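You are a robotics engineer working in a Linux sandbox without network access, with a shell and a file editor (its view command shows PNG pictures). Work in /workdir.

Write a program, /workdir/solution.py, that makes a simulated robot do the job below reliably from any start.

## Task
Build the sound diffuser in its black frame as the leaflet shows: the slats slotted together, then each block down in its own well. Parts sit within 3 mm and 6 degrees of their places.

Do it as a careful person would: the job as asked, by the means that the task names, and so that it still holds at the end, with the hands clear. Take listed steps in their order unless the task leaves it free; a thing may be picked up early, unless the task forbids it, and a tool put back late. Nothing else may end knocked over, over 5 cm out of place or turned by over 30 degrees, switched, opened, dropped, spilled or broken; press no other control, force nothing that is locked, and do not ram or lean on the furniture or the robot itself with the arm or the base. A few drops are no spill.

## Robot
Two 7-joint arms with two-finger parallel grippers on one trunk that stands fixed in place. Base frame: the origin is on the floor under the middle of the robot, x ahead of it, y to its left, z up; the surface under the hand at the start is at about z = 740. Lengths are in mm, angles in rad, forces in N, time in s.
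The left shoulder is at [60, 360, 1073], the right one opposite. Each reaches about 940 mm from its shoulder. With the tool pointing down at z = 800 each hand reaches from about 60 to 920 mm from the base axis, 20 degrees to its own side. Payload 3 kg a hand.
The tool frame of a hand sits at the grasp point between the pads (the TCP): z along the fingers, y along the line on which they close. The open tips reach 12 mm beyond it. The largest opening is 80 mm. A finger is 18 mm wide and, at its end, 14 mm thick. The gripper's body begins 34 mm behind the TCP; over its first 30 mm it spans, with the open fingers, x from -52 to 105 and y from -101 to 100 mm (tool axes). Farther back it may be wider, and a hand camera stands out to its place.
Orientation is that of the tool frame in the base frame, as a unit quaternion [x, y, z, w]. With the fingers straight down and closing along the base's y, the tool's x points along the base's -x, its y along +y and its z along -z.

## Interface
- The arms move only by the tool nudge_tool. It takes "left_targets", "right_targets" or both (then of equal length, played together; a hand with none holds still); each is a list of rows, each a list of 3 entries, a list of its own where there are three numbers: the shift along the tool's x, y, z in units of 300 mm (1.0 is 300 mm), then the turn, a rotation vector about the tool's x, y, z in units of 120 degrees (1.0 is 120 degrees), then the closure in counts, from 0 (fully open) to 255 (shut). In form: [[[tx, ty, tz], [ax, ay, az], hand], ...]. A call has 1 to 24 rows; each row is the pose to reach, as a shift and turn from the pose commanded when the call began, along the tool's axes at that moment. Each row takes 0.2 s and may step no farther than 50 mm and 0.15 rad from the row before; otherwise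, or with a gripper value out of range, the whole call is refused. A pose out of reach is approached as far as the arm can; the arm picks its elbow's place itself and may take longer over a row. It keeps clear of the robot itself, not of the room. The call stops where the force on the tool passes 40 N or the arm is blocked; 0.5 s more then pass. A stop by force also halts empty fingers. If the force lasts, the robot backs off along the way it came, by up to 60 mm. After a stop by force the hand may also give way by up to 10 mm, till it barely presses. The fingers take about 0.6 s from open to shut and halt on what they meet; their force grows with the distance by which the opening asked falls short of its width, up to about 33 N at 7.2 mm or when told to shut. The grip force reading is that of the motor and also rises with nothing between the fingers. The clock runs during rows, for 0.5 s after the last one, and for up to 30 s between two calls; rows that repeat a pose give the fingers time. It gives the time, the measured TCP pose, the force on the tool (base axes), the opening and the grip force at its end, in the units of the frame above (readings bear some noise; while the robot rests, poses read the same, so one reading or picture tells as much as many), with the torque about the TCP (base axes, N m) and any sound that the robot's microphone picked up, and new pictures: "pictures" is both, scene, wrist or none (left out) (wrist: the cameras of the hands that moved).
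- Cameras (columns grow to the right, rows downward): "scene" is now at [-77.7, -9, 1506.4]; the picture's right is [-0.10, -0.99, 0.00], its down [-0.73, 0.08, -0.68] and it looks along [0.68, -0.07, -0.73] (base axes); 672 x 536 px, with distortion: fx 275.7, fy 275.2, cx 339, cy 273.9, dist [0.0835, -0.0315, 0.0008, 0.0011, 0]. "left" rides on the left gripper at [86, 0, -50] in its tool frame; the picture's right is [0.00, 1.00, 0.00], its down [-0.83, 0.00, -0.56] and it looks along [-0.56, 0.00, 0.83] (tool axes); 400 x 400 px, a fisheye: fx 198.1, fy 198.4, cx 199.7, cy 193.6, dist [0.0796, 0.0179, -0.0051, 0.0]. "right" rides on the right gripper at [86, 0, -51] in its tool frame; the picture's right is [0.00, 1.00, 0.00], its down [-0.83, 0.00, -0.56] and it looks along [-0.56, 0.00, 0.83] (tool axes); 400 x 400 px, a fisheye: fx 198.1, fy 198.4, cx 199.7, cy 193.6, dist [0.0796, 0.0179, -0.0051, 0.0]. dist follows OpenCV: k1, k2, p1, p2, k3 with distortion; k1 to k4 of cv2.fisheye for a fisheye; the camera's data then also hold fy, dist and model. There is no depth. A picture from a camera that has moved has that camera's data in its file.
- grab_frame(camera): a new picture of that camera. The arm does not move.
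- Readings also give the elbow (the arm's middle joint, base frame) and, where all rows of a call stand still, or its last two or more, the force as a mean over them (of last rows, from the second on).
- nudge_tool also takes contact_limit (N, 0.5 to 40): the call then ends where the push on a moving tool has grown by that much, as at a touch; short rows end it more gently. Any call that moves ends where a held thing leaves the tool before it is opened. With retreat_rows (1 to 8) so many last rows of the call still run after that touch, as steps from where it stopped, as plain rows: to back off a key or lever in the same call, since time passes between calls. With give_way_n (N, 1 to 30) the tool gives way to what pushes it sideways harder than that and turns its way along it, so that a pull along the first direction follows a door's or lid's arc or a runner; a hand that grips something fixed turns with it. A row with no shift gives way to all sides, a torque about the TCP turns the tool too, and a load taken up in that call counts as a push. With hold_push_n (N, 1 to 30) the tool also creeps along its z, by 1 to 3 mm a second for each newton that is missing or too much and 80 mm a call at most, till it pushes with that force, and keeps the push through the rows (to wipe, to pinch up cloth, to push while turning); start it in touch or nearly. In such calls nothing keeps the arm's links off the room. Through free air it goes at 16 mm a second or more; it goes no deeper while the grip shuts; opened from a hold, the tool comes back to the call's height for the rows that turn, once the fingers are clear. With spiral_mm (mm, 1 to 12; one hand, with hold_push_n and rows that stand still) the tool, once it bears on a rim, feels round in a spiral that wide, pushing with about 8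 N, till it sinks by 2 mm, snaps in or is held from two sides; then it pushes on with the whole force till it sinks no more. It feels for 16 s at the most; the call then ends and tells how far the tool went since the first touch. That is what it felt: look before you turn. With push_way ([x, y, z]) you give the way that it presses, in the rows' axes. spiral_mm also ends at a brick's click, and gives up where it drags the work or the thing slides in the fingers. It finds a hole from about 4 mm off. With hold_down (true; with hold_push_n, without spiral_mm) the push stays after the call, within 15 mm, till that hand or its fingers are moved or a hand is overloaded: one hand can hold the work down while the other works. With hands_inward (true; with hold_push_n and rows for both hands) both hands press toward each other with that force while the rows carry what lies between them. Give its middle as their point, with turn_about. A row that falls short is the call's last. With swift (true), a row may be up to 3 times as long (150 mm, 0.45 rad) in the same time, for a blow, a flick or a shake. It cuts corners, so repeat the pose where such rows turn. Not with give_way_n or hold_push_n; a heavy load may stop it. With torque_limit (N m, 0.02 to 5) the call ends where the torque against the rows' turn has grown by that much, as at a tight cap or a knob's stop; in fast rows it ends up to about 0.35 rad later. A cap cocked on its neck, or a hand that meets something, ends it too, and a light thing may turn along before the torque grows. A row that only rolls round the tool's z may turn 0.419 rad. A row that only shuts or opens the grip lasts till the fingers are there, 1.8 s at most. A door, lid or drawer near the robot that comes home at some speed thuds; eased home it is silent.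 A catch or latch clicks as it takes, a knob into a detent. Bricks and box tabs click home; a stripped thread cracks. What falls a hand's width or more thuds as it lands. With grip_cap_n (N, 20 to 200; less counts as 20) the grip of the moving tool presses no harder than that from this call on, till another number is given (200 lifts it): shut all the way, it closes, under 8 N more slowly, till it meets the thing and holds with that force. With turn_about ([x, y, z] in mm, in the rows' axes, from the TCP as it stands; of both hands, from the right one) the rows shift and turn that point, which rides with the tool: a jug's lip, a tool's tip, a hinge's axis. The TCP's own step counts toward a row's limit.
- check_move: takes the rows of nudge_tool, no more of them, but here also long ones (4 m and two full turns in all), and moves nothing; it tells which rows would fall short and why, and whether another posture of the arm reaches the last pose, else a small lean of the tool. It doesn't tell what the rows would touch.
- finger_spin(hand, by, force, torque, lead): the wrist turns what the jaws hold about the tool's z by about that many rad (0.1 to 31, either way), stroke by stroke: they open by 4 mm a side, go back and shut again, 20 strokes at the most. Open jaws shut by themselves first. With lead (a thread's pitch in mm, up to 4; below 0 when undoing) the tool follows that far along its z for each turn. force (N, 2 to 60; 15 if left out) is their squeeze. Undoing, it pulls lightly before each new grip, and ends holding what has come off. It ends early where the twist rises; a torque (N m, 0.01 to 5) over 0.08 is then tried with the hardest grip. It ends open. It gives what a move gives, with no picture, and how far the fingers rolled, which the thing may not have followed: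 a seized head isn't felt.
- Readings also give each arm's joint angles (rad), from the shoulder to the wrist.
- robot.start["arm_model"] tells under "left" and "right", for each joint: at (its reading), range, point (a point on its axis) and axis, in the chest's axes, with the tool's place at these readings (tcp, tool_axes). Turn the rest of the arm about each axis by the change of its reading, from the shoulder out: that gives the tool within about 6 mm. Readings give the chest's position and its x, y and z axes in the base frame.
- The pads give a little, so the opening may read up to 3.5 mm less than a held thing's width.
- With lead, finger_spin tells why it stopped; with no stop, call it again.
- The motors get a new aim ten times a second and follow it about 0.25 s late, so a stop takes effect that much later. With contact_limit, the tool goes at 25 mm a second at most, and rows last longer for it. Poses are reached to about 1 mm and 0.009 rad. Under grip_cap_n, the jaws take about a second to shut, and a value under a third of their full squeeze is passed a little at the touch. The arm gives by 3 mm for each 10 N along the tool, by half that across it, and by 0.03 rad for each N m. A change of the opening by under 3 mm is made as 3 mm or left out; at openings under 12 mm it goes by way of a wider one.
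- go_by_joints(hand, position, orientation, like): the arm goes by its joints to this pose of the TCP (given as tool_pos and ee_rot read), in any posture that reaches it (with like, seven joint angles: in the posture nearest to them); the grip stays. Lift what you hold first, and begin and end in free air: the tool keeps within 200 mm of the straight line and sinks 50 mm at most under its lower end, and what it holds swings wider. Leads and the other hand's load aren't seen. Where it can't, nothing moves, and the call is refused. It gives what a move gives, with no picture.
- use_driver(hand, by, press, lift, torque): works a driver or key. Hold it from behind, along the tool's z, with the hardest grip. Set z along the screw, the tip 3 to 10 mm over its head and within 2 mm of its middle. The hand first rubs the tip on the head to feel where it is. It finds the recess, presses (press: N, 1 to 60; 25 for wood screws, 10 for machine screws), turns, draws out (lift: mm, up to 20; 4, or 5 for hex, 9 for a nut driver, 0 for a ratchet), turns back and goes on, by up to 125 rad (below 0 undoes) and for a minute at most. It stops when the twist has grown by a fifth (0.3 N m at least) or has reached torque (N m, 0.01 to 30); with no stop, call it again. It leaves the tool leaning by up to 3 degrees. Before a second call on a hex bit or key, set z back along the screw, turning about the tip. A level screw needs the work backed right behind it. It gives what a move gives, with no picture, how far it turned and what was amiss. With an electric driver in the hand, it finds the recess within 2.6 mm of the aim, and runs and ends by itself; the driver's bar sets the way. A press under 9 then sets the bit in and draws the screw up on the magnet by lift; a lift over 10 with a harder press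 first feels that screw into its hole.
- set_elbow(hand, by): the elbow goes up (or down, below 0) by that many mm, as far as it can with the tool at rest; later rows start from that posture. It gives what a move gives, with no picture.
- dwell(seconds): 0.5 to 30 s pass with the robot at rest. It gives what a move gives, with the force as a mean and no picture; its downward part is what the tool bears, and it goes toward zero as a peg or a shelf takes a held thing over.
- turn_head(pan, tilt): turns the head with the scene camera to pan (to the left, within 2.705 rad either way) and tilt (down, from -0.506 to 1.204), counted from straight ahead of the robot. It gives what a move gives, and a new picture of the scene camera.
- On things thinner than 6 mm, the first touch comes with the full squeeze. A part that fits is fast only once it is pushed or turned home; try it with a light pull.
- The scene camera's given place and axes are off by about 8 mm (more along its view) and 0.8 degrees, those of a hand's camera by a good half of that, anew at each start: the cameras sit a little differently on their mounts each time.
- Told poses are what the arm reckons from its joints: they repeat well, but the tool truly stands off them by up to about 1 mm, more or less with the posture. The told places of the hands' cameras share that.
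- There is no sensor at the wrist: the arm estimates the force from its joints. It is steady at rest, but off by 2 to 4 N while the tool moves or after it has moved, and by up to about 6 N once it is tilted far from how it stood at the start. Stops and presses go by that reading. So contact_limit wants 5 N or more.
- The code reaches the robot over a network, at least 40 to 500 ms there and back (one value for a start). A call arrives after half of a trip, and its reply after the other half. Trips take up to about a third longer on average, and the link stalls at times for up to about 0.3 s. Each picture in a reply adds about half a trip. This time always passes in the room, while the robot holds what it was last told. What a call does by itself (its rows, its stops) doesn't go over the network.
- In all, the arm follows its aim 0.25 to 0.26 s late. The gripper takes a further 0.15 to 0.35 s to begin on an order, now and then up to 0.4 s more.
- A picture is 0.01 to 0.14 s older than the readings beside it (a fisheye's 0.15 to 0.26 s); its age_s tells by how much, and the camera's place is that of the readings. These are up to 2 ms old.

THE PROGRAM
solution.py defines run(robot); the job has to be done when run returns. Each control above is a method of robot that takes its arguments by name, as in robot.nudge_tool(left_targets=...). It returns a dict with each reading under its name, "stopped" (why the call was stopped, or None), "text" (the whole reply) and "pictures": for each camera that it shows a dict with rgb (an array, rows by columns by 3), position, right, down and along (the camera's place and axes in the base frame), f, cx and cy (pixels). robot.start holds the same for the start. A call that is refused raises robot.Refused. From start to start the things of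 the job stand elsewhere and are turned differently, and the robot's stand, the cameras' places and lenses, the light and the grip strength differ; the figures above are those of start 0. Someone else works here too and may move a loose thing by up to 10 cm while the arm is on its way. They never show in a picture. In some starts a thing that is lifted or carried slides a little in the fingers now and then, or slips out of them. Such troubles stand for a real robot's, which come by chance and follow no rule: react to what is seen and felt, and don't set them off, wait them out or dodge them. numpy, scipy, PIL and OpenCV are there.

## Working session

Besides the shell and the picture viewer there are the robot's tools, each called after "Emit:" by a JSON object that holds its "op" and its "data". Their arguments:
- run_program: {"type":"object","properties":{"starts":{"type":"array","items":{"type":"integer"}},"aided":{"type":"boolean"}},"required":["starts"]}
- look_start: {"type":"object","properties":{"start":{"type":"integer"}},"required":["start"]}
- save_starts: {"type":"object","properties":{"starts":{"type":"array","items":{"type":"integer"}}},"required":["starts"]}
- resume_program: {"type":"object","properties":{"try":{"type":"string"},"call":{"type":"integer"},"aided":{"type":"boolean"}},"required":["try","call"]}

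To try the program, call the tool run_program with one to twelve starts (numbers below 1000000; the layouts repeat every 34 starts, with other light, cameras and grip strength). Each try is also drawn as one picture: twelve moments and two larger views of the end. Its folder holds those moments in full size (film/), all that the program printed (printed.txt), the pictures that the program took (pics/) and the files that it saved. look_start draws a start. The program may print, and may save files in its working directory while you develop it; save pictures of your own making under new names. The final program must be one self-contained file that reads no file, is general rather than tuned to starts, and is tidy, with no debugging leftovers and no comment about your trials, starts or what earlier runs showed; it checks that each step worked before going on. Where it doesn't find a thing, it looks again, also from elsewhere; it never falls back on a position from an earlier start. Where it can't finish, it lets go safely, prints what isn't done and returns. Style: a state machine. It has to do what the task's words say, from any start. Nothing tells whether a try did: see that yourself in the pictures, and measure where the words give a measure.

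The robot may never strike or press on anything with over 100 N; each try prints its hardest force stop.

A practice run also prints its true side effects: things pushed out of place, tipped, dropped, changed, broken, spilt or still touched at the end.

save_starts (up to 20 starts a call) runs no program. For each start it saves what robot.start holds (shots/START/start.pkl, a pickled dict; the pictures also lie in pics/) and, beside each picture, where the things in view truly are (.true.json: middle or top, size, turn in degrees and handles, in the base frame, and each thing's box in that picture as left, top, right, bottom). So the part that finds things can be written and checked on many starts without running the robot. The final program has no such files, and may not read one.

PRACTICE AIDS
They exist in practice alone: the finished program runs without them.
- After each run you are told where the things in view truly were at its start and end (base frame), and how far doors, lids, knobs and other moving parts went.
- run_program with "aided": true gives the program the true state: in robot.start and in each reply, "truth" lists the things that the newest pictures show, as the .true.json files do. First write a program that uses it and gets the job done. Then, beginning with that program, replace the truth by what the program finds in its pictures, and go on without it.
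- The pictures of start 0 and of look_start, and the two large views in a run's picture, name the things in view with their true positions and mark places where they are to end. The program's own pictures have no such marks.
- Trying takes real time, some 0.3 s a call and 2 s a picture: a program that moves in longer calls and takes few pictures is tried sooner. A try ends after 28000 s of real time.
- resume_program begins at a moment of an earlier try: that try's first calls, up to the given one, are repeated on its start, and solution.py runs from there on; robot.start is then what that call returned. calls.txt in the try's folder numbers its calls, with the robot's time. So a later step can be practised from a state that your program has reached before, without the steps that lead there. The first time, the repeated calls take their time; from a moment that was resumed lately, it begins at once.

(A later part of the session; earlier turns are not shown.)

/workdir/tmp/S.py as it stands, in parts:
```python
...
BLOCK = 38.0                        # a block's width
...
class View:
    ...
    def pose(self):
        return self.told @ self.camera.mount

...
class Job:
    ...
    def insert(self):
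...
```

```bash
cd /workdir; cat src/d_bench.py
```

```text
# ---------------------------------------------------------------------------------------------
# What is known of the table
# ---------------------------------------------------------------------------------------------

class Bench:
    """The frame with its seats, the leaflet behind it, and the parts that are still loose."""
    FRAME_SEEN, PART_SEEN = 0.45, 0.4           # the least marks at which a fit counts
    NUDGED = (4, 4, 1, 0.003, 0.003, 0.05)      # how far a loose part may be from where it is thought

    def __init__(self):
        self.frame = self.leaflet = None
        self.seats, self.loose = make_seats(), []
        self.holders = []                       # the lugs between which the slats stand at first
        self.views, self.guesses = [], []       # of the last survey

    @property
    def seated(self):
        return [seat.part for seat in self.seats if seat.part]

    @property
    def bodies(self):
        return [body for body in (self.frame, self.leaflet) if body] + self.seated + self.loose

    @property
    def open_seats(self):
        return [seat for seat in self.seats if not seat.part]

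    @property
    def missing(self):
        return Counter(seat.kind for seat in self.open_seats) - Counter(part.kind for part in self.loose)

    def ceiling(self, held=None):
        """The height above which nothing is in the way."""
        tops = [part.corners[:, 2].max() for part in self.seated + self.loose if part is not held]
        return max([TABLE + TRAY + SHAPES["brown block"].size[2]] + tops) + 20

    def set_frame(self, pose):
        self.frame = self.frame or Body("frame", pose)
        self.frame.pose = pose
        for seat in self.seats:
            if seat.part:
                seat.part.pose = pose @ seat.pose

    def track_frame(self, views, play=3.0, reaches=(5, 3, 2)):
        """Fit the frame with all that sits in it, then with the slats alone. Gives the support."""
        def spreads(mm):
            return [mm, mm, mm / 4, 0.002, 0.002, mm / 300]

        before = level(self.frame.pose, TABLE)
        self.set_frame(before)
        found = support(adjust(views, [self.frame] + self.seated, self.bodies, spreads(play), reaches))
        if found > self.FRAME_SEEN:
            slats = [part for part in self.seated if part.is_slat]
            adjust(views, [self.frame] + slats, self.bodies, spreads(1.0), (2, 2))
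        self.set_frame(self.frame.pose if found > self.FRAME_SEEN else before)
        return found

    def find_frame(self, views):
        """Seek the frame anywhere in the views. Its yellow tab tells the way round."""
        best, best_pose = self.FRAME_SEEN, self.frame and self.frame.pose
        plan = Plan(views, views[0].tool[:2, 3], 400, TABLE + RIM)
        for _, x, y, yaw in plan.rectangles("black", *SHAPES["frame"].size[1::-1], count=4):
            ways = [shift(x, y, TABLE) @ turn(z=yaw + side * np.pi / 2) for side in (-1, 1)]
            tab = [(across, along, RIM) for across in (-78, -74, -70) for along in (-15, 0, 15)]
            self.set_frame(max(ways, key=lambda way: 0.02 * way[0, 0] + np.mean(
                [sample(view.shares["yellow"], view.project(carry(way, tab))) for view in views])))
            found = self.track_frame(views, play=20.0, reaches=(8, 5, 3, 2))
            if found > best:
                best, best_pose = found, self.frame.pose
        if best_pose is not None:
            self.set_frame(level(best_pose, TABLE))
        return best > self.FRAME_SEEN

    def locate_frame(self, views):
        """Find the frame where it was, or else anywhere."""
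        views = nearest(views, self.frame)
        return self.track_frame(views) > self.FRAME_SEEN or self.find_frame(views)

    def calibrate(self, views):
        """Find how the views' camera sits on its mount, from what it shows of the frame."""
        camera, roughly, results = views[0].camera, level(self.frame.pose, TABLE), []
        outline = Body("outline", roughly)

        def place(x):
            camera.mount = mount @ step(x[:6])
            outline.pose = pose @ step([*x[6:8], 0, 0, 0, x[8]])
            self.set_frame(outline.pose)

        for offset in itertools.product((0, 5, -5), (0, 5, -5), (0, 10, -10, 20, -20)):
            mount, pose = shift(*offset), roughly
            # The bare outline comes first, as its edges cannot be mixed up, and the small tilt last.
            for body, across, tilt, reaches in ((outline, 0.3, 1e-4, (24, 16, 10)), (outline, 1, 5e-4, (8, 5, 4)),
                                                (self.frame, 3, 0.007, (3, 3, 2, 2))):
                spreads = [across, across, 7, tilt, tilt, tilt, 15, 15, 0.03]
                found = support(fit(views, [body], [], place, spreads, reaches))
                mount, pose = camera.mount, self.frame.pose
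            results.append((found, mount, pose))
            if found > 0.84:
                break
        found, mount, pose = max(results, key=lambda result: result[0])
        place(np.zeros(9))
        return found > 0.72

    def find_leaflet(self, views):
        """The leaflet leans back behind the frame. Its foot is where the table turns white."""
        x, y = np.meshgrid(np.arange(110.0, 420, 3), np.arange(-330.0, 331, 6), indexing="ij")
        points = carry(self.frame.pose, np.stack([x, y, np.zeros_like(x)], -1))
        white = np.mean([sample(view.shares["white"], view.project(points)) for view in views], 0) > 0.4
        rows = np.flatnonzero(white.sum(1) > 25)
        if len(rows):
            middle = y[0, white[rows[0]:rows[0] + 6].any(0)]
            foot = shift(x[rows[0], 0], (middle.min() + middle.max()) / 2)
            self.leaflet = Body("leaflet", self.frame.pose @ foot @ turn(y=28 * DEGREE))

    # -- parts --

    def examine(self, views, part, spreads, reaches=(5, 3, 2)):
        """Fit a part to the views that show it best. Gives a mark of how well they bear it out."""
        views = nearest(views, part)
        matches = adjust(views, [part], self.bodies, spreads, reaches)
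        edges = min(support(matches), crosswise_support(matches) if part.is_slat else 1)
        return edges * min(coverage(views, part, self.bodies)[0] / 0.6, 1)

    def has_gone(self, views, part):
        """Do the views plainly show something else where the part was?"""
        coloured, seen = coverage(views, part, self.bodies)
        return seen > 0.3 and coloured < 0.25

    def seat_error(self, seat, part):
        """How far the part's farthest corner is from its place."""
        corners = carry(self.frame.pose @ seat.pose, part.shape.corners)
        return min(np.linalg.norm(carry(pose, part.shape.corners) - corners, axis=1).max()
                   for pose in part.equal_poses())

    def find_grip(self, views, part, grip, again):
        """How the held part lies in the fingers: it may have slid or swung between them.

        Low over its seat a part is half hidden. So a grip that is measured again changes only
        if the picture plainly speaks for that.
        """
        tool, best = views[0].tool, (0.35, grip)
        if again:
            part.pose = tool @ inverse(grip)
            found = support(adjust(views, [part], self.bodies, [0.5] * 3 + [0.004] * 3, (3, 2, 2), tool))
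            best = found + 0.09, inverse(part.pose) @ tool
        for slide, swing in ((0, 0), (6, 0), (0, 0.15), (0, -0.15), (6, 0.3), (6, -0.3), (-8, 0), (-16, 0)):
            part.pose = shift(z=-slide) @ tool @ turn(y=swing) @ inverse(grip)
            spreads = [3, 1, 3, 0.005, 0.04, 0.005]
            found = support(adjust(views, [part], self.bodies, spreads, (10, 6, 3, 2, 2), tool))
            if found > best[0]:
                best = found + 0.03, inverse(part.pose) @ tool
            if best[0] > 0.72:
                break
        part.pose = tool @ inverse(best[1])
        return best[1]

    def sits(self, seat, part):
        """A well leaves no room for more than a fit's own error: a part that has caught stands far higher."""
        return part.kind == seat.kind and self.seat_error(seat, part) < 6

    def confirm(self, views, seat):
        """Do the views show the seat's part in its place? If not, the seat counts as open again."""
        part, mark = seat.part, self.examine(views, seat.part, [1, 1, 2, 0.01, 0.01, 0.01])
        if mark > 0.3 and self.sits(seat, part):
            self.occupy(seat, part)
        else:
            seat.part = None
        return seat.part is not None

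    def occupy(self, seat, part):
        seat.part, part.pose = part, self.frame.pose @ seat.pose
        self.loose = [other for other in self.loose if other is not part]

    def _guesses(self, kind, anyhow):
        """Where parts of this kind may be: upright on the table, or anyhow and on anything."""
        middle, guesses = self.frame.pose[:2, 3], []
        places = [(middle + (-20, side * 340), 400, (0, TRAY)) for side in (-1, 1)]
        if anyhow:
            places += [(middle + (0, side * 300), 250, floors) for side in (-1, 1) for floors in ((10,), (RIM,))]
            places += [(middle, 220, floors) for floors in ((FLOOR,), (RIM,), (46,), (63,), (83,), (103,))]
        for (centre, radius, floors), rest in itertools.product(places, [UPRIGHT] + [lying(kind)] * anyhow):
            length, width, height = extent(kind, rest)
            plan = Plan(self.views, centre, radius, TABLE + np.mean(floors) + height)
            found = plan.rectangles(SHAPES[kind].colour, length, width, self.missing[kind] + 3)
            flips = (0, np.pi) if kind.endswith("slat") and anyhow else (0,)        # the slots' side
            guesses += [Body(kind, shift(x, y, TABLE + floor + height / 2) @ turn(z=yaw) @ rest @ turn(x=flip))
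                        for _, x, y, yaw in found for floor in floors for flip in flips]
        if anyhow:
            guesses += [Body(kind, self.frame.pose @ seat.pose) for seat in self.open_seats if seat.kind == kind]
        if anyhow and kind.endswith("block"):
            blocks = [part for part in self.seated + self.loose if not part.is_slat]
            space = Space(self.views, middle, SHAPES[kind].colour, blocks)
            guesses += [Body(kind, pose) for pose in space.slanted_poses(SHAPES[kind], self.missing[kind] + 2)]
        return guesses

    def _settle(self, part, may_lean):
        """Fit and mark a guess: as level, or, if that is plainly better, as leaning or a slot farther on."""
        def try_freely(pose, reach):
            rival = Body(part.kind, pose)
            reaches = [r for r in (16, 11, 7, 5, 3, 2, 2) if r <= reach]
            mark = self.examine(self.views, rival, np.multiply(reach / 7, [6, 6, 6, 0.15, 0.15, 0.1]), reaches) - 0.05
            if part.is_slat and rival.pose[2, 3] < TABLE + 5.5:         # too low to lean on anything
                rival.pose = rival.pose @ turn(x=-lean(rival.pose))
            if mark > part.mark:
                part.pose, part.mark = rival.pose, mark

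        guess = part.pose
        self.examine(self.views, part, [5, 5, 0.1, 0.001, 0.001, 0.1], (5, 3))
        part.mark = self.examine(self.views, part, [2, 2, 1, 0.002, 0.002, 0.02], (2, 2))
        if not may_lean or part.mark > 0.75:
            return
        try_freely(guess, 7)
        if part.is_slat:
            for pose in [part.pose @ shift(along) for along in (-PITCH, PITCH) if 0.45 < part.mark < 0.75]:
                try_freely(pose, 7)
        elif part.mark < 0.65 and self._is_new(part) and coverage(self.views, part, self.bodies)[0] > 0.5:
            for x, y in ((0.6, 0), (-0.6, 0), (0, 0.6), (0, -0.6)):
                try_freely(shift(z=8) @ guess @ turn(x, y), 16)

    def _is_new(self, part):
        """Is such a part missing, is there room for it, and is it more than a known one's outline?"""
        eye = nearest(self.views, part)[0].pose[:3, 3]
        beyond = 2 * carry(part.pose, part.shape.corners / 2) - eye
        known = [(inverse(other.pose), other.shape.hull) for other in self.seated + self.loose
                 if other.shape.colour == part.shape.colour]
        overlap = -gaps(part.solids, np.concatenate([other.solids for other in self.bodies])).min()
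        return (self.missing[part.kind] > 0 and overlap < (3 if part.is_slat else 7)
                and not any(crosses(carry(back, eye), carry(back, beyond), hull, 2.0).all() for back, hull in known))

    def _accept(self, guesses, least, may_lean):
        """Take over the guesses whose mark is high enough, the best first. Gives the others."""
        guesses = [part for part in guesses if self.missing[part.kind]]
        for part in guesses:
            self._settle(part, may_lean)
        # A long slat has a head start, since a stretch of it passes for a short one.
        for part in sorted(guesses, key=lambda part: -part.mark - 0.1 * (part.kind == "long slat")):
            if part.mark > least and self._is_new(part):
                self.loose.append(part)
        for seat, part in itertools.product(self.open_seats, self.loose):
            if self.sits(seat, part):
                self.occupy(seat, part)
        return [part for part in guesses if part.mark > 0.3 and self._is_new(part)]

    def find_parts(self, anyhow):
        """Keep the parts that are still there, and seek the others, tall ones first as they hide others.

        Only parts that plainly stand upright are taken over. The rest remain guesses, led by the
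        known parts that show badly.
        """
        faint = [part for part in self.loose if self.examine(self.views, part, self.NUDGED) < 0.55]
        self.loose = [part for part in self.loose if part not in faint]
        kinds = sorted(self.missing, key=lambda kind: (-SHAPES[kind].size[2], -SHAPES[kind].size[0]))
        guesses = {kind: self._guesses(kind, anyhow) for kind in kinds}
        for least, kind in itertools.product([1] if anyhow else [0.75, 0.68, 0.62], kinds):
            guesses[kind] = self._accept(guesses[kind], least, anyhow)
        self.guesses = [part for part in faint if self._is_new(part) and not self.has_gone(self.views, part)]
        self.guesses += sorted((part for kind in kinds for part in guesses[kind]), key=lambda part: -part.mark)

    def judge_guess(self):
        """Decide on the first guess and its rivals at the same spot, now that there are close views."""
        first = self.guesses[0]
        rivals = [part for part in self.guesses if part.shape.colour == first.shape.colour
                  and np.linalg.norm((part.pose - first.pose)[:2, 3]) < (25 if part.kind == first.kind else 60)]
        self._accept(rivals, 0.58, may_lean=True)
        self.guesses = [part for part in self.guesses if part not in rivals and self._is_new(part)]

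    def free_spots(self, part, rest):
        """Poses on the bare table, well apart. The first have most room, and are far from the table's edge."""
        length, width, height = extent(part.kind, rest)
        plan = Plan(self.views, self.frame.pose[:2, 3] - (200, 0), 620, TABLE)
        wood, window = plan.share("wood"), (int(90 / plan.CELL), int((length + 60) / plan.CELL))
        outline = cv2.convexHull(np.argwhere(cv2.blur(wood, (15, 15)) > 0.8)[:, ::-1].astype(np.int32))
        inland = plan.CELL * cv2.distanceTransform(cv2.fillConvexPoly(np.zeros(wood.shape, np.uint8), outline, 1),
                                                   cv2.DIST_L2, 3)
        others = np.concatenate([body.solids for body in self.bodies if body is not part])
        spots, chosen = [], []
        for yaw in (0,) if length == width else (0, np.pi / 2):
            bare = cv2.blur(wood, window[::-1] if yaw else window, borderType=cv2.BORDER_CONSTANT)
            for row, column in itertools.product(range(0, len(bare), 25), repeat=2):
                x, y = plan.middle + (np.array([row, column]) - plan.half) * plan.CELL
                if bare[row, column] > 0.85 and 370 < x < self.frame.pose[0, 3] + 100:
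                    pose = shift(x, y, TABLE + height / 2) @ turn(z=yaw) @ rest
                    room = gaps(solids(pose, part.shape.hull), others).min()
                    if room > 40:
                        way = distance(pose, part.pose) + distance(pose, self.frame.pose)
                        spots.append((min(room, 110) + min(inland[row, column], 180) - 0.1 * way, pose))
        for _, pose in sorted(spots, key=lambda spot: -spot[0]):
            if all(distance(pose, other) + 100 * angle(pose, other) > 70 for other in chosen):
                chosen.append(pose)
        return chosen
```

```bash
cd /workdir; cat src/e_plan.py
```

```text
# ---------------------------------------------------------------------------------------------
# Planning
# ---------------------------------------------------------------------------------------------

@dataclass(eq=False)
class Move:
    """A part's way from start to goal in one hand. grip is the tool's pose in the part's axes."""
    cost: float
    arm: Arm
    part: Body
    grip: np.ndarray
    start: np.ndarray
    opening: float
    blockers: list
    goal: np.ndarray = None
    seat: Seat = None
    onward: "Move" = None           # the other hand takes the part over at the goal
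    slant: float = 0.0              # the jaws meet the part askew, rolled by this angle

    @property
    def width(self):
        return gripped_width(self.part, self.grip)

    @property
    def take(self):
        return rolled(self.part, self.start, self.slant) @ self.grip

    @property
    def put(self):
        return landed(self.part, self.start, self.goal, self.grip) @ self.grip

    def room_from(self, body):
        """How far the hand stays from a body at both ends of the move."""
        return min(gaps(hand(tool, self.opening), body.solids).min() for tool in (self.take, self.put))


def landed(part, start, goal, grip):
    """The pose in which the part is let go.

    The table leaves the hand no room for a full quarter turn. So a block that lay is set on one of
    its lower edges, well short of where it would topple, and rocks onto its end from there.
    """
    if part.is_slat or abs(start[2, 2]) > 0.7 or goal[2, 2] < 0.7:
        return goal
    x, y = np.round(unit(grip[:2, 2]))
    edge, tip = shift(*(x, y, -1) * part.shape.size / 2), 0.45 * np.arctan2(BLOCK, part.shape.size[2])
    return goal @ edge @ turn(-y * tip, x * tip) @ inverse(edge)


def rolled(part, pose, slant):
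    """The part's pose after it has rolled about its length on whatever it rests on."""
    after = pose @ (turn(x=slant) if part.is_slat else turn(z=slant))
    lowest = [carry(one, part.shape.corners)[:, 2].min() for one in (pose, after)]
    return shift(z=lowest[0] - lowest[1]) @ after


def is_propped(part, pose):
    """Has a slat fallen without coming to lie flat? Then closing jaws may stand it up, either edge on top."""
    return part.is_slat and pose[2, 2] <= 0.7 and abs(lean(pose)) > 10 * DEGREE


def slants(part, pose):
    """A lying block may be taken askew, for more reach, and a leaning slat with level jaws."""
    if not part.is_slat:
        return [0] if part.is_upright else np.radians([0, -10, 10, -20, 20])
    return [0, -lean(pose)] if abs(lean(pose)) > 2 * DEGREE else [0]


def gripped_width(part, grip):
    return float(np.round(np.abs(grip[:3, 1]) @ part.shape.size))


def grips(kind, rest):
    """The ways to hold an upright or lying part from above, each with its cost."""
    length, width, height = extent(kind, rest)
    if kind.endswith("slat"):
        depths = (15, 9) if rest is UPRIGHT else (height - 0.5,)
        offsets = [x for x in (0, -PITCH, PITCH, -2 * PITCH, 2 * PITCH) if abs(x) < length / 2 - 20]
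    else:
        depths, offsets = (22, 14), np.multiply((0, -1, 1), 6 if rest is UPRIGHT else max(length / 3, length / 2 - 11))
    tilts = range(-45, 46, 5) if height > 10 else range(-15, 16, 5)
    for quarter, depth, offset, degrees in itertools.product(range(0, 4, 1 if length == width else 2),
                                                             depths, offsets, tilts):
        tilt = degrees * DEGREE
        tip = 12 * np.cos(tilt) + 9 * abs(np.sin(tilt))
        cost = abs(degrees) / 10 + 12 * abs(offset) / length + (depths[0] - depth) * (0.8 if width < 10 else 0.06)
        yield cost, (inverse(rest) @ turn(z=quarter * np.pi / 2) @ shift(offset, 0, height / 2 - depth + tip)
                     @ turn(y=tilt) @ DOWN)


def entry_height(part):
    """How high over its seat a part first meets the frame or the slats."""
    return RIM - FLOOR if part.kind == "long slat" else SLAT_HEIGHT


def way_in(part, grip):
    """The rows, in the seat's axes, by which a part gets between the walls that then guide it.

    A slat has next to no play. So the end under the camera dips into its notch first, a little short
    of the notch's back, and slides up to it; then the other end comes down. All the while the slat
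    weaves from side to side, so that an end that bears on the rim drops in.
    """
    hover = entry_height(part) + 4
    if not part.is_slat:
        return [shift(z=height) for height in np.linspace(hover, 5, 19)]
    length, side = part.shape.size[0], np.sign(grip[0, 0])
    corner = shift(side * length / 2, 0, -SLAT_HEIGHT / 2)
    stations = np.array([(-2, hover, 15), (-2, 9, 15), (1, 9, 15), (1, 9, 0), (0, 7, 0)])
    rows = [row for a, b in itertools.pairwise(stations) for row in np.linspace(a, b, int(1.2 * abs(b - a).max()) + 2)]
    return [corner @ shift(side * outward, 1.4 * np.sin(k), height) @ turn(y=side * rise / length) @ inverse(corner)
            for k, (outward, height, rise) in enumerate(rows)]


def hand(tool, opening):
    return solids(tool, hand_boxes(opening))


def is_from_above(tool):
    """Do the fingers point more down than sideways, and close about level?"""
    return tool[2, 2] < -0.5 and abs(tool[2, 1]) < 0.45


def lowest_points(rows):
    """The height of the lowest corner of each solid."""
    return rows[:, 0, 2] - (np.abs(rows[:, 1:4, 2]) * rows[:, 4]).sum(1)


def raised(tool, ceiling, part=None, grip=None):
    """The tool pose, lifted till the hand and the part in it are above the ceiling."""
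    lowest = lowest_points(hand(tool, 80)).min()
    if part:
        lowest = min(lowest, carry(tool @ inverse(grip), part.shape.corners)[:, 2].min())
    return shift(z=max(ceiling - lowest, 0)) @ tool


class Planner:
    """Chooses part, arm and grip so that the arm reaches both ends and the hand touches nothing."""
    MARGINS = np.repeat([2.5, 2.0, 7.0], [2, 4, 7])     # for the hand's boxes
    DETOUR = 12.0                                       # the cost of moving a part one more time
    RELEASE = 10.0                                      # the fingers open by that much to let go

    def __init__(self, bench, arms, is_feasible):
        self.bench, self.arms, self.is_feasible = bench, arms, is_feasible
        self.ceiling = None
        self.failed = []                                # tool poses at which a grasp has gone wrong
        self.staying = set()                            # loose parts that the present search may not move
        self.brushed = []                               # and those that a finger may push out of its way

    def _in_the_way(self, part, pose, grip, opening, ignored=(), room=3.0):
        """The loose parts that hinder a hand with the part at this pose; None if a fixed thing does.

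        On its way up or down, the part itself keeps that much room from the loose ones.
        """
        boxes = hand(pose @ grip, opening)
        if part.is_slat and abs(pose[2, 2]) < 0.7:
            boxes[:2, 0, 2] += 3.5          # the finger tips may touch what a flat slat lies on
        if lowest_points(boxes[6:]).min() < TABLE + 16 or gaps(boxes[6:], solids(pose, part.shape.hull)).min() < 4:
            return None
        way_up = np.concatenate([solids(shift(z=height) @ pose, part.shape.hull) for height in (8, 30, 60)])
        blockers = []
        for body in self.bench.bodies + self.bench.holders:
            if body is not part and body not in ignored and distance(body.pose, pose) < 450:
                other, loose = body.solids, body in self.bench.loose
                if (gaps(boxes, other).min(1) < self.MARGINS).any() or (loose and gaps(way_up, other).min() < room):
                    if not loose or body in self.staying:
                        return None
                    blockers.append(body)
        return blockers

    def _strain(self, arm, part, pose, grip):
        """The cost of reaching the part at this pose, and the place above it."""
        spare = arm.spare_reach(pose @ grip)
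        if spare > 0:
            spare = min(spare, arm.spare_reach(raised(pose @ grip, self.ceiling, part, grip)))
        return max(40 - spare, 0) / 12 + 3 * max(10 - spare, 0) if spare > 0 else np.inf

    def _landings(self, part, goal, rest):
        """Cost, arm, grip and blockers of the ways to put the part at the goal, the cheapest first."""
        ways = [(cost, grip, landed(part, part.pose, goal, grip)) for cost, grip in grips(part.kind, rest)]
        ways = [(cost + self._strain(arm, part, pose, grip), arm, grip, pose)
                for cost, grip, pose in ways for arm in self.arms]
        for cost, arm, grip, pose in sorted(ways, key=lambda way: way[0]):
            if cost < np.inf:
                blockers = self._in_the_way(part, pose, grip, gripped_width(part, grip) + self.RELEASE)
                if blockers is not None:
                    yield cost, arm, grip, blockers

    def _lifts(self, arm, part, grip):
        """The ways to take the part up with this grip, as moves without a goal."""
        starts = [start for start in part.equal_poses() if (start @ grip)[2, 2] < -0.3]
        for start, slant in [(start, slant) for start in starts for slant in slants(part, start)]:
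            pose = rolled(part, start, slant)
            if not is_from_above(pose @ grip):
                continue
            cost = self._strain(arm, part, pose, grip) + distance(pose, arm.home) / 1000 + 20 * abs(slant)
            cost += 5 * sum(distance(pose @ grip, tool) < 5 for tool in self.failed)
            for extra, room in ((0, 20), (1, 11), (3, 8)) if cost < np.inf else ():
                opening = gripped_width(part, inverse(start) @ pose @ grip) + room
                headroom = lowest_points(hand(pose @ grip, opening)).min() - part.corners[:, 2].min()
                if headroom < -1.5:
                    continue
                extra += 3 * (headroom < 9)         # a tray's rim may be there
                blockers = self._in_the_way(part, pose, grip, opening, self.brushed, room=-2.0)
                if blockers is not None:
                    yield Move(cost + extra, arm, part, grip, start, opening, blockers, slant=slant)
                    if not blockers:
                        break

    def _completed(self, lift, cost, blockers, **ending):
        blockers = list(dict.fromkeys(lift.blockers + blockers))
        cost += lift.cost + self.DETOUR * len(blockers)
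        cost += lift.arm.winding(lift.take, ending["goal"] @ lift.grip) / 4
        return replace(lift, cost=cost, blockers=blockers, **ending)

    def _moves(self, parts, goal, rest=UPRIGHT, seat=None, count=6):
        """The cheapest moves by which one hand brings one of the parts to the goal."""
        found = []
        for cost, arm, grip, blockers in self._landings(parts[0], goal, rest):
            if len(found) == count and cost > found[-1].cost:
                break
            found += [self._completed(lift, cost, blockers, goal=goal, seat=seat)
                      for part in parts for lift in self._lifts(arm, part, grip)]
            found = sorted(found, key=lambda move: move.cost)[:count]
        return found

    def _handovers(self, part, goal, seat=None, count=6):
        """The cheapest ways to take a flat slat by its edges and pass it, aslant, to the other hand."""
        if is_propped(part, part.pose):
            return []
        landings, found = list(itertools.islice(self._landings(part, goal, UPRIGHT), 60)), []
        for (cost, grip), giver in itertools.product(grips(part.kind, lying(part.kind)), self.arms):
            aslant = shift(620, 0, self.ceiling + 90) @ turn(x=giver.side * np.pi / 4)
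            meeting = min(Body(part.kind, aslant).equal_poses(), key=lambda pose: (pose @ grip)[2, 2])
            for lift in self._lifts(giver, part, grip) if giver.spare_reach(meeting @ grip) > 10 else ():
                for (more, taker, other_grip, blockers), start in itertools.product(
                        landings, Body(part.kind, meeting).equal_poses()):
                    tool = start @ other_grip
                    if (taker is not giver and taker.spare_reach(tool) > 10
                            and gaps(hand(tool, 30), hand(meeting @ grip, 50)).min() > 15):
                        onward = Move(more, taker, part, other_grip, start, 30, [], goal, seat)
                        found.append(self._completed(lift, cost + more, blockers, goal=meeting, onward=onward))
                        break
        return sorted(found, key=lambda move: move.cost)[:count]

    def _first_step(self, search, *arguments):
        """What to do first for the cheapest feasible move of a search: the move, or clearing its way."""
        for move in search(*arguments):
            if move.blockers:
                self.staying |= {move.part, move.blockers[0]}
                return self._put_aside(move.blockers[0], clear_of=move) or self._first_step(search, *arguments)
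            if self.is_feasible(move):
                return move
        return None

    def _goes_on(self, part, spot, goal):
        """Is there a plain way from the spot to the goal or, for a lying block, onto its end?"""
        before, part.pose = part.pose, spot
        if not (part.is_upright or part.is_slat):
            goal = level(spot @ inverse(lying(part.kind)), TABLE + part.shape.size[2] / 2)
        further = self._handovers(part, goal) if part.is_slat and not part.is_upright else self._moves([part], goal)
        part.pose = before
        return bool(further) and further[0].cost < self.DETOUR

    def _put_aside(self, part, toward=None, clear_of=None):
        """A move to a free spot, upright if it can be: on the way toward a pose, or clear of another move."""
        for rest in [UPRIGHT] * (part.is_upright or not part.is_slat) + [lying(part.kind)] * (not part.is_upright):
            for spot in self.bench.free_spots(part, rest)[:15]:
                if clear_of.room_from(Body(part.kind, spot)) > 20 if clear_of else self._goes_on(part, spot, toward):
                    first = self._first_step(self._moves, [part], spot, rest)
                    if first:
                        return first
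        return None

    def resting_place(self, move):
        """Where the hand can put down what it holds: on a free spot, or else where it came from."""
        for rest in (UPRIGHT, lying(move.part.kind)):
            for spot in self.bench.free_spots(move.part, rest):
                for pose in Body(move.part.kind, spot).equal_poses():
                    tool = pose @ move.grip
                    if (is_from_above(tool) and move.arm.spare_reach(tool) > 10
                            and self._in_the_way(move.part, pose, move.grip, move.width + self.RELEASE) == []):
                        return pose
        return move.start

    def next_move(self):
        """The next move in the leaflet's present step, or None."""
        leaning = [part for part in self.bench.loose if part.is_slat and abs(lean(part.pose)) > 5 * DEGREE]
        return self._search([]) or (self._search(leaning) if leaning else None)

    def _search(self, brushed):
        self.ceiling, self.staying, self.brushed = self.bench.ceiling(), set(), brushed
        seats = [seat for seat in self.bench.open_seats if seat.kind == self.bench.open_seats[0].kind]
        parts = [part for part in self.bench.loose if part.kind == seats[0].kind]
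        standing = [part for part in parts if part.is_upright]
        fallen = [part for part in parts if not part.is_upright]
        for seat in seats:
            goal, first = self.bench.frame.pose @ seat.pose, None
            for part in fallen:             # one that lies by the frame comes before more of them hem it in
                if not part.is_slat and distance(part.pose, self.bench.frame.pose) < 210:
                    first = first or self._put_aside(part, toward=goal)
            first = first or (standing and self._first_step(self._moves, standing, goal, UPRIGHT, seat))
            for part in fallen + standing:
                if part.is_slat and part in fallen:
                    first = first or self._first_step(self._handovers, part, goal, seat)
                first = first or self._put_aside(part, toward=goal)
            if first:
                return first
        return None
```

```bash
cd /workdir; cat src/f_job.py
```

```text
# ---------------------------------------------------------------------------------------------
# The job
# ---------------------------------------------------------------------------------------------

class State(Enum):
    FIND_FRAME = auto()     # look for the frame
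    CALIBRATE = auto()      # calibrate both hand cameras on it
    SURVEY = auto()         # look for the loose parts
    LOOK_CLOSER = auto()    # make sure of a part that has fallen or shows badly
    PLAN = auto()           # choose the next move
    APPROACH = auto()       # go over the part and see that it is still there
    GRASP = auto()
    CARRY = auto()          # bring it over its goal and see how it lies in the fingers
    HAND_OVER = auto()      # pass a slat that lay flat to the other hand
    ALIGN = auto()          # measure part and frame again, just over the seat
    INSERT = auto()
    BACK_OUT = auto()       # draw back a part that has caught on an edge
    SET_DOWN = auto()       # put the part on the table
    RELEASE = auto()
    TIP_OVER = auto()       # lay a slat flat that may stand on its head
    CHECK = auto()          # see that the part is where it was meant to go
    INSPECT = auto()        # look the finished diffuser over
    RECOVER = auto()        # get clear after something has gone wrong
    FINISH = auto()
    DONE = auto()


class Job:
    """The state machine. Each state is the method of its name, which returns the next state."""
    MOST_TROUBLES, MOST_MOVES = 30, 80
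    # Where the cameras look for parts, from the frame's middle toward each arm's side: x, y, yaw.
    ROUNDS = (((-200, 260, 0), (-20, 340, 0), (90, 250, 0)),
              ((-30, 40, 0), (-230, 90, -60), (-40, 210, -90), (90, 110, -30), (30, 420, 50), (-200, 470, 50)))
    # Where a part that has caught on an edge is tried next, in its own axes.
    FEELING = ((0, 0), (0, 0), (0.9, 0.6), (-0.9, -0.6), (-0.9, 0.6), (0.9, -0.6), (0, 1.3), (0, -1.3))

    def __init__(self, robot):
        self.robot = robot
        self.arms = [Arm(robot, "left"), Arm(robot, "right")]
        self.bench = Bench()
        self.planner = Planner(self.bench, self.arms, self.is_feasible)
        self.move = self.held = self.trouble_spot = None
        self.calibrated = self.putting_back = False
        self.troubles = self.moves = self.tries = self.round = 0

    def run(self):
        state = State.FIND_FRAME
        while state is not State.DONE:
            try:
                state = getattr(self, state.name.lower())()
            except Dropped as error:
                self.bench.loose = [part for part in self.bench.loose if part is not self.held]
                self.held = None
                state = self.trouble(error)
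            except (Blocked, self.robot.Refused) as error:
                state = self.trouble(error)

    def trouble(self, what, weight=1):
        print(f"Trouble: {what}.")
        self.troubles += weight
        self.trouble_spot = self.move and self.move.arm.pose[:2, 3]
        return State.RECOVER if self.troubles <= self.MOST_TROUBLES + 3 else State.FINISH

    # -- getting about --

    def above(self, arm, tool):
        """The tool pose, lifted till the hand and its load clear everything."""
        load = (self.held, self.move.grip) if self.held and arm is self.move.arm else ()
        return raised(tool, self.bench.ceiling(self.held), *load)

    def rise(self, arm, picture=False):
        top = self.above(arm, arm.aim)
        if distance(top, arm.aim) > 1 or picture:
            arm.follow(arm.between(arm.aim, top, row=25) + [top] * 3 * picture, picture=picture)

    def park(self, arm):
        if distance(arm.aim, arm.home) > 30:
            with suppress(OutOfReach):
                self.rise(arm)
            arm.go_home()

    def other(self, arm):
        return self.arms[arm is self.arms[0]]

    def travel(self, arm, tool, picture=False):
        """Move to a tool pose, or to the place above it, keeping above everything."""
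        self.park(self.other(arm))
        self.rise(arm)
        poses = [self.above(arm, pose) for pose in arm.between(arm.aim, self.above(arm, tool), row=40)]
        arm.follow(poses + poses[-1:] * 3 * picture, picture=picture)

    def look(self, arm, x, y, height, yaw=0.0):
        """A view from over this point, or from as near as the arm gets. Yaw is toward the arm's side."""
        tool = shift(x, y, TABLE + height) @ turn(z=arm.side * yaw * DEGREE) @ DOWN
        for _ in range(40):
            if arm.spare_reach(tool) < 25:
                tool[:2, 3] += 10 * unit((arm.shoulder + (450, 0, 0) - tool[:3, 3])[:2])
        self.rise(arm)
        arm.opening = 80
        self.travel(arm, tool, picture=True)
        return arm.view()

    def look_closely(self, x, y):
        """Two low views of a spot, at right angles."""
        arm = self.nearer_arm(y)
        return [self.look(arm, x + 10, y, 170), self.look(arm, x, y - 10 * arm.side, 170, -90)]

    def look_near_frame(self, arm, x, y, height, yaw=0.0):
        """As look, but from the frame's middle, and with y toward the arm's own side."""
        middle = self.bench.frame.pose[:2, 3]
        return self.look(arm, middle[0] + x, middle[1] + arm.side * y, height, yaw)

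    def nearer_arm(self, y):
        return self.arms[0 if y > 0 else 1]

    # -- finding things --

    def find_frame(self):
        for arm in self.arms:
            self.park(arm)
        for (x, y), arm in itertools.product(((640, 0), (540, 120), (680, 260), (480, 350)), self.arms):
            if self.bench.find_frame([self.look(arm, x, arm.side * y, 280)]):
                return State.SURVEY if self.calibrated else State.CALIBRATE
        print("The frame is nowhere to be seen.")
        return State.FINISH

    def calibrate(self):
        for arm in self.arms:
            views = [self.look_near_frame(arm, *place) for place in
                     ((0, 90, 230, 0), (20, 10, 150, 0), (0, -30, 150, -90), (-20, 50, 160, 50))]
            if not self.bench.calibrate(views):
                return self.trouble(f"the {arm.name} camera does not show the frame as expected", weight=8)
        self.bench.find_leaflet(views[:2])
        self.calibrated = True
        return State.SURVEY

    def survey(self):
        bench = self.bench
        if self.round == 0:
            bench.views = [] if self.trouble_spot is None else self.look_closely(*self.trouble_spot)
        for arm in sorted(self.arms, key=lambda arm: -distance(arm.aim, arm.home)):
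            bench.views += [self.look_near_frame(arm, x, y, 250, yaw) for x, y, yaw in self.ROUNDS[self.round]]
        bench.locate_frame(bench.views)
        bench.find_parts(anyhow=self.moves + self.round > 0)
        self.round, self.tries = self.round + 1, 0
        return State.LOOK_CLOSER

    def look_closer(self):
        bench = self.bench
        if bench.guesses and self.tries < bench.missing.total() + 3:
            bench.views += self.look_closely(*bench.guesses[0].pose[:2, 3])
            missing = bench.missing.total()
            bench.judge_guess()
            self.tries += bench.missing.total() == missing
            return State.LOOK_CLOSER
        return State.SURVEY if bench.missing and self.round < len(self.ROUNDS) else State.PLAN

    # -- moving a part --

    def is_feasible(self, move):
        """Ask the robot whether the arm gets through a move, with the other arm out of its way."""
        self.park(self.other(move.arm))
        over_take, over_put = (raised(tool, self.bench.ceiling(), move.part, move.grip)
                               for tool in (move.take, move.put))
        return (move.arm.can_pass([over_take, move.take, over_take, over_put, move.put])
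                and (move.onward is None or self.is_feasible(move.onward)))

    def plan(self):
        if self.moves == 0:
            self.bench.holders = [Body("holder", part.pose) for part in self.bench.loose if part.is_slat]
        if not self.bench.open_seats:
            return State.INSPECT
        if self.troubles >= self.MOST_TROUBLES or self.moves >= self.MOST_MOVES:
            return State.FINISH
        self.move, self.tries, self.putting_back = self.planner.next_move(), 0, False
        if self.move is None:
            return self.trouble(f"no way is seen to place a {self.bench.open_seats[0].kind}", weight=8)
        self.moves += 1
        self.move.part.pose = self.move.start
        return State.APPROACH

    def approach(self):
        move, bench = self.move, self.bench
        move.arm.opening = move.opening
        self.travel(move.arm, move.take, picture=True)
        views = [move.arm.view()]
        if bench.examine(views, move.part, bench.NUDGED) < bench.PART_SEEN:
            bench.loose.remove(move.part)
            return self.trouble(f"the {move.part.kind} is not where it was")
        if any(bench.has_gone(views, part) for part in bench.loose if distance(part.pose, move.start) < 220):
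            return self.trouble("something has been moved")
        move.start = move.part.pose
        return State.GRASP

    def close_on(self, move):
        """Shut the fingers. Tells whether they hold something as wide as the part."""
        try:
            move.arm.set_opening(0)
        except (Blocked, Dropped):          # a slat may jolt the hand, or turn between the jaws
            move.arm.set_opening(0)
        if move.part.is_slat:
            return (3 if move.slant else move.width - 3.5) < move.arm.width < move.width + 1.5
        return -3.5 < move.arm.width - move.width < 1.5 + BLOCK * abs(move.slant)

    def grasp(self):
        move, arm = self.move, self.move.arm
        tool = move.take
        before = shift(*30 * (np.array([0, 0, 1]) - tool[2, 1] * tool[:3, 1])) @ tool
        arm.move(self.above(arm, before))
        # A flat slat is so low that the finger tips feel for what it lies on.
        feel = 5 if move.part.is_slat and not move.part.is_upright else 0
        if (arm.move(before, shift(z=feel) @ tool, touch=7)
                or (feel and arm.move(shift(z=-feel) @ tool, row=0.8, touch=7))):
            arm.move(shift(z=arm.pose[2, 3] + 0.7 - arm.aim[2, 3]) @ arm.aim)
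        stopped = arm.pose[2, 3] > tool[2, 3] + 7
        if stopped or not self.close_on(move):
            self.planner.failed.append(tool)
            self.bench.loose.remove(move.part)
            return self.trouble(f"the fingers have {'met something near' if stopped else 'missed'} the {move.part.kind}")
        self.held = move.part
        return State.CARRY

    def measure(self, again=False):
        """Fit the held part, and the frame if it is to go there, to the hand's present picture."""
        move, bench = self.move, self.bench
        views = [move.arm.view()]
        move.grip = bench.find_grip(views, self.held, move.grip, again)
        if move.seat:
            if not bench.locate_frame(views):
                raise Blocked("the frame is not where it was")
            move.goal = bench.frame.pose @ move.seat.pose

    def carry(self):
        move = self.move
        self.travel(move.arm, move.put, picture=True)
        if move.seat or move.onward or not self.held.is_slat:
            self.measure()
        return State.HAND_OVER if move.onward else State.ALIGN if move.seat else State.SET_DOWN

    def hand_over(self):
        giving, taking = self.move, self.move.onward
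        giver, taker, tool = giving.arm, taking.arm, taking.take
        giver.move(giving.put)
        taker.opening = taking.opening
        taker.move(tool @ shift(z=-110), tool @ shift(z=-40))
        if taker.move(tool, touch=8) or not self.close_on(taking):
            taker.set_opening(taking.opening)
            taker.move(tool @ shift(z=-110))
            return self.trouble(f"the {taker.name} hand has missed the {self.held.kind}")
        self.move = taking
        giver.set_opening(giving.opening)
        giver.move(giver.aim @ shift(z=-70))
        for arm in (giver, taker):
            self.park(arm)
        return State.CARRY

    def align(self):
        move, arm = self.move, self.move.arm
        hover = shift(z=entry_height(self.held) + 6) @ move.put
        arm.move(shift(z=arm.aim[2, 3] - hover[2, 3]) @ hover)
        if arm.move(hover, touch=8):
            self.tries += 3
            return State.BACK_OUT
        arm.move(hover, picture=True)
        self.measure(again=True)
        return State.INSERT

    def insert(self):
        move, arm = self.move, self.move.arm
        goal = move.goal @ shift(*self.FEELING[self.tries])

        def height():
            return (arm.pose @ inverse(move.grip))[2, 3] - goal[2, 3]

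        # A slat may need a push once it is past the last edge. A block would only slide in the fingers.
        touch, push, last_edge = (14, 22, entry_height(self.held)) if self.held.is_slat else (9, 12, RIM - FLOOR)
        way = [goal @ pose @ move.grip for pose in way_in(self.held, move.grip)]
        arm.move(way[0])
        if not arm.follow(way[1:], touch=touch) or height() < last_edge - 5:
            arm.move(shift(z=-5) @ goal @ move.grip, row=3.0, touch=push)
            arm.move(arm.pose)
            if height() < 4:
                return State.RELEASE
        return State.BACK_OUT

    def back_out(self):
        arm = self.move.arm
        arm.move(shift(z=entry_height(self.held) + 5) @ arm.aim, row=10)
        self.tries += 1
        return State.CARRY if self.tries < len(self.FEELING) else self.trouble(f"the {self.held.kind} does not go in")

    def set_down(self):
        move, arm = self.move, self.move.arm
        tool = move.put
        self.travel(arm, tool)
        if not arm.move(shift(z=10) @ tool, touch=8):
            lowest = carry(move.goal, self.held.shape.corners)[:, 2].min()
            arm.move(shift(z=TABLE - 3 - lowest) @ tool, row=0.8, touch=6)
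        if arm.pose[2, 3] > tool[2, 3] + (25 if self.held.is_slat else 6) and not self.putting_back:
            return self.trouble(f"there is no room for the {self.held.kind}")
        return State.RELEASE

    def release(self):
        move, arm = self.move, self.move.arm
        move.part.pose, self.held = move.goal, None
        if move.seat:
            self.bench.occupy(move.seat, move.part)
        arm.set_opening(max(move.width, arm.width) + Planner.RELEASE)
        if is_propped(move.part, move.start):
            return State.TIP_OVER
        self.rise(arm, picture=True)
        return State.RECOVER if self.putting_back else State.CHECK

    def tip_over(self):
        move, arm = self.move, self.move.arm
        if move.start[2, 2] < 0:
            arm.move(shift(z=14) @ move.put, shift(z=14) @ move.put @ shift(y=24), touch=8)
        self.bench.loose.remove(move.part)
        self.trouble_spot = move.goal[:2, 3]
        return State.RECOVER

    def check(self):
        move, bench = self.move, self.bench
        views = [move.arm.view()]
        if not move.seat:
            if bench.examine(views, move.part, bench.NUDGED) < bench.PART_SEEN:
                return self.trouble(f"the {move.part.kind} is not where it was set down")
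            return State.PLAN
        bench.track_frame(views)
        if not bench.confirm(views, move.seat):
            return self.trouble(f"the {move.part.kind} does not sit right")
        print(f"Placed: {move.seat.name}.")
        return State.PLAN

    # -- ending --

    def recover(self):
        for arm in self.arms:
            if arm.opening == 0 and not (self.held and arm is self.move.arm):
                arm.set_opening(min(max(arm.width + Planner.RELEASE, self.move.opening), 80))
            self.park(arm)
        if self.held:
            goal = self.move.start if self.putting_back else self.planner.resting_place(self.move)
            self.move, self.putting_back = replace(self.move, goal=goal, seat=None, onward=None), True
            return State.CARRY
        self.round = 0
        if self.troubles >= self.MOST_TROUBLES:
            return State.FINISH
        return State.SURVEY if self.calibrated else State.FIND_FRAME

    def inspect(self):
        bench = self.bench
        arm = self.nearer_arm(bench.frame.pose[1, 3])
        views = [self.look_near_frame(arm, 0, y, 220, yaw) for y, yaw in ((0, 0), (-10, -90), (-120, -90))]
        bench.locate_frame(views)
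        in_sight = [seat for seat in bench.seats
                    if not seat.part.is_slat and coverage(views, seat.part, bench.bodies)[1] > 0.15]
        if all([bench.confirm(views, seat) for seat in in_sight]):
            return State.FINISH
        return self.trouble("not every part sits right", weight=4)

    def finish(self):
        for arm in self.arms:
            try:
                if self.held and arm is self.move.arm:
                    self.held = None
                    arm.move(shift(z=TABLE + 15 - arm.aim[2, 3]) @ arm.aim, touch=7)
                if arm.opening == 0:
                    arm.set_opening(min(arm.width + Planner.RELEASE, 80))
                self.park(arm)
            except (Dropped, Blocked, self.robot.Refused) as error:
                print(f"The {arm.name} hand is not parked: {error}.")
        undone = [seat.name for seat in self.bench.open_seats]
        print("Not done: " + "; ".join(undone) + "." if undone else "The diffuser is built.")
        return State.DONE


def run(robot):
    Job(robot).run()
```

```bash
cd /workdir; python3 - <<'E'
import sys; sys.path.insert(0,'tmp'); from ed import sub
sub('src/e_plan.py', '''        if part.is_slat and abs(pose[2, 2]) < 0.7:
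            boxes[:2, 0, 2] += 3.5          # the finger tips may touch what a flat slat lies on
''', '''        if not part.is_slat:                # nothing may stand between the finger tips and the block
            boxes[:2, 0] += np.outer((1, -1), boxes[0, 2]) * (opening - BLOCK) / 4
            boxes[:2, 4, 1] += (opening - BLOCK) / 4
        elif abs(pose[2, 2]) < 0.7:         # they may touch what a flat slat lies on
            boxes[:2, 0, 2] += 3.5
''')
E
sh tmp/build.sh; cat tmp/t30.py; grep -n "GRASP\|Trouble" runs/027_start94/log.txt | sed -n 1,60p | cut -c1-170 | tail -40
```

```text
1952 solution.py
import sys; sys.argv=['',sys.argv[1],sys.argv[2]]
src=open('/workdir/tmp/t14.py').read().split('m=P.next_move')[0]; exec(src)
P.ceiling=b.ceiling()
for part in [p for p in b.loose if not p.is_upright]:
  print(part.kind, show(part.pose))
  for rest in (S.UPRIGHT, S.lying(part.kind)):
    L=[(c+l.cost,a.name,show(l.take),l.slant,len(l.blockers)) for c,g in S.grips(part.kind,rest) for a in arms for l in P._lifts(a,part,g)]
    print(len(L), sorted(L)[:4])
41:#22 t88 GRASP
56:#34 t120 GRASP
78:#51 t166 GRASP
100:#68 t210 GRASP
122:#86 t259 GRASP
144:#104 t308 GRASP
166:#122 t357 GRASP
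188:#141 t409 GRASP
210:#157 t446 GRASP
242:#179 t525 GRASP
264:#195 t560 GRASP
296:#220 t650 GRASP
329:#243 t734 GRASP
360:#265 t821 GRASP
391:#287 t910 GRASP
422:#309 t1001 GRASP
458:#335 t1077 GRASP
481:#352 t1124 GRASP
496:#365 t1164 GRASP
518:#381 t1201 GRASP
540:#397 t1234 GRASP
562:#413 t1271 GRASP
585:#429 t1312 GRASP
607:#446 t1351 GRASP
641:#472 t1406 GRASP
663:#488 t1441 GRASP
686:#506 t1482 GRASP
708:#522 t1517 GRASP
730:#538 t1553 GRASP
```

```bash
cd /workdir; cat tmp/t14.py; sed -n 318,332p runs/027_start94/log.txt | cut -c1-220; python3 tmp/t30.py 027_start94 239 2>&1 | tail; python3 tmp/t14.py 027_start94 239 2>&1 | tail -5
```

```text
# re-plan offline from the last snapshot of a run
import sys; sys.path.insert(0,'/workdir/tmp')
from dbg import *
import S
run=glob.glob('runs/'+sys.argv[1])[0]; call=int(sys.argv[2])
sn=[s for s in snaps(run) if s['what'] in('parts','judge') and s['call']<=call][-1]; b,V,_=restore(S,run,sn); b.views=V
if sn['what']=='judge': b.guesses=[S.Body(k,p) for k,p in sn['extra']]; b.judge_guess()
else: b.find_parts(True)
class Rob: Refused=KeyError
r=Rob(); r.start=pickle.load(open(run+'/calls.pkl','rb'))[0]
arms=[S.Arm(r,'left'),S.Arm(r,'right')]; P=S.Planner(b,arms,lambda m:True); t=time.time()
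print([(p.kind,show(p.pose)) for p in b.loose if p.kind==b.open_seats[0].kind])
m=P.next_move(); print(time.time()-t, m and (m.arm.name,m.part.kind,show(m.take),show(m.goal),m.cost,m.opening,m.slant,m.onward is not None))
      missing {'white block': 1}
   cpu 11
#238 t703 LOOK_CLOSER
   guess white block [612.2   3.8 785.3][179.   58.8 178.7] 0.88 of 4
   judged 0.93 ['white block [612.2   3.9 785.5][  1.1 -58.8  -1. ] 0.93'] missing {}
#241 t725 LOOK_CLOSER
#241 t725 PLAN
   cpu 3
== left aside white block from [612.2   3.9 785.5][  1.1 -58.8  -1. ] to [441.8 -99.8 762.5][0. 0. 0.] grip [ 0.   0.  15.2][  0. -25. 180.] cost 3.0 open 58 slant 0
#242 t725 APPROACH
   examine white block 0.87 moved [-0.4 -0.2 -0. ][-0.5 -0.  -0.3]
#243 t734 GRASP
   touch 7 free short of end [-0.2 -0.3  0.6] F [1.0, 1.7, 0.5] T [-0.17, -0.13, -0.06]
!!! TROUBLE the fingers have missed the white block
   width 47.6
[('white block', '[656.83 194.24 767.7 ] [-92.32  66.6   72.92]')]
white block [656.83 194.24 767.7 ] [-92.32  66.6   72.92]
32 [(np.float64(13.615421526170561), 'right', '[641.56 196.88 771.19] [-161.11  -44.36  -28.18]', np.float64(0.17453292519943295), 0), (np.float64(13.615421526170561), 'right', '[641.56 196.88 771.19] [-161.11  -44.36  -28.18]', np.float64(0.17453292519943295), 0), (np.float64(13.615421526170561), 'right', '[641.56 196.88 771.19] [-161.11  -44.36  -28.18]', np.float64(0.17453292519943295), 0), (np.float64(13.615421526170561), 'right', '[641.56 196.88 771.19] [-161.11  -44.36  -28.18]', np.float64(0.17453292519943295), 0)]
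906 [(np.float64(3.9277897952542076), 'left', '[656.16 192.26 774.35] [-166.62   -0.92  -14.95]', np.float64(-0.17453292519943295), 0), (np.float64(3.9277897952542076), 'left', '[656.16 192.26 774.35] [-166.62   -0.92  -14.95]', np.float64(0.17453292519943295), 0), (np.float64(3.9277897952542076), 'left', '[656.16 192.26 774.35] [166.62   0.92 165.05]', np.float64(-0.17453292519943295), 0), (np.float64(3.9277897952542076), 'left', '[656.16 192.26 774.35] [166.62   0.92 165.05]', np.float64(0.17453292519943295), 0)]
[('white block', '[656.83 194.24 767.7 ] [-92.32  66.6   72.92]')]
16.674824714660645 ('right', 'white block', '[641.56 196.88 771.19] [-161.11  -44.36  -28.18]', '[ 521.75 -299.82  762.5 ] [0. 0. 0.]', np.float64(13.704536669587805), 64.0, np.float64(0.17453292519943295), False)
```

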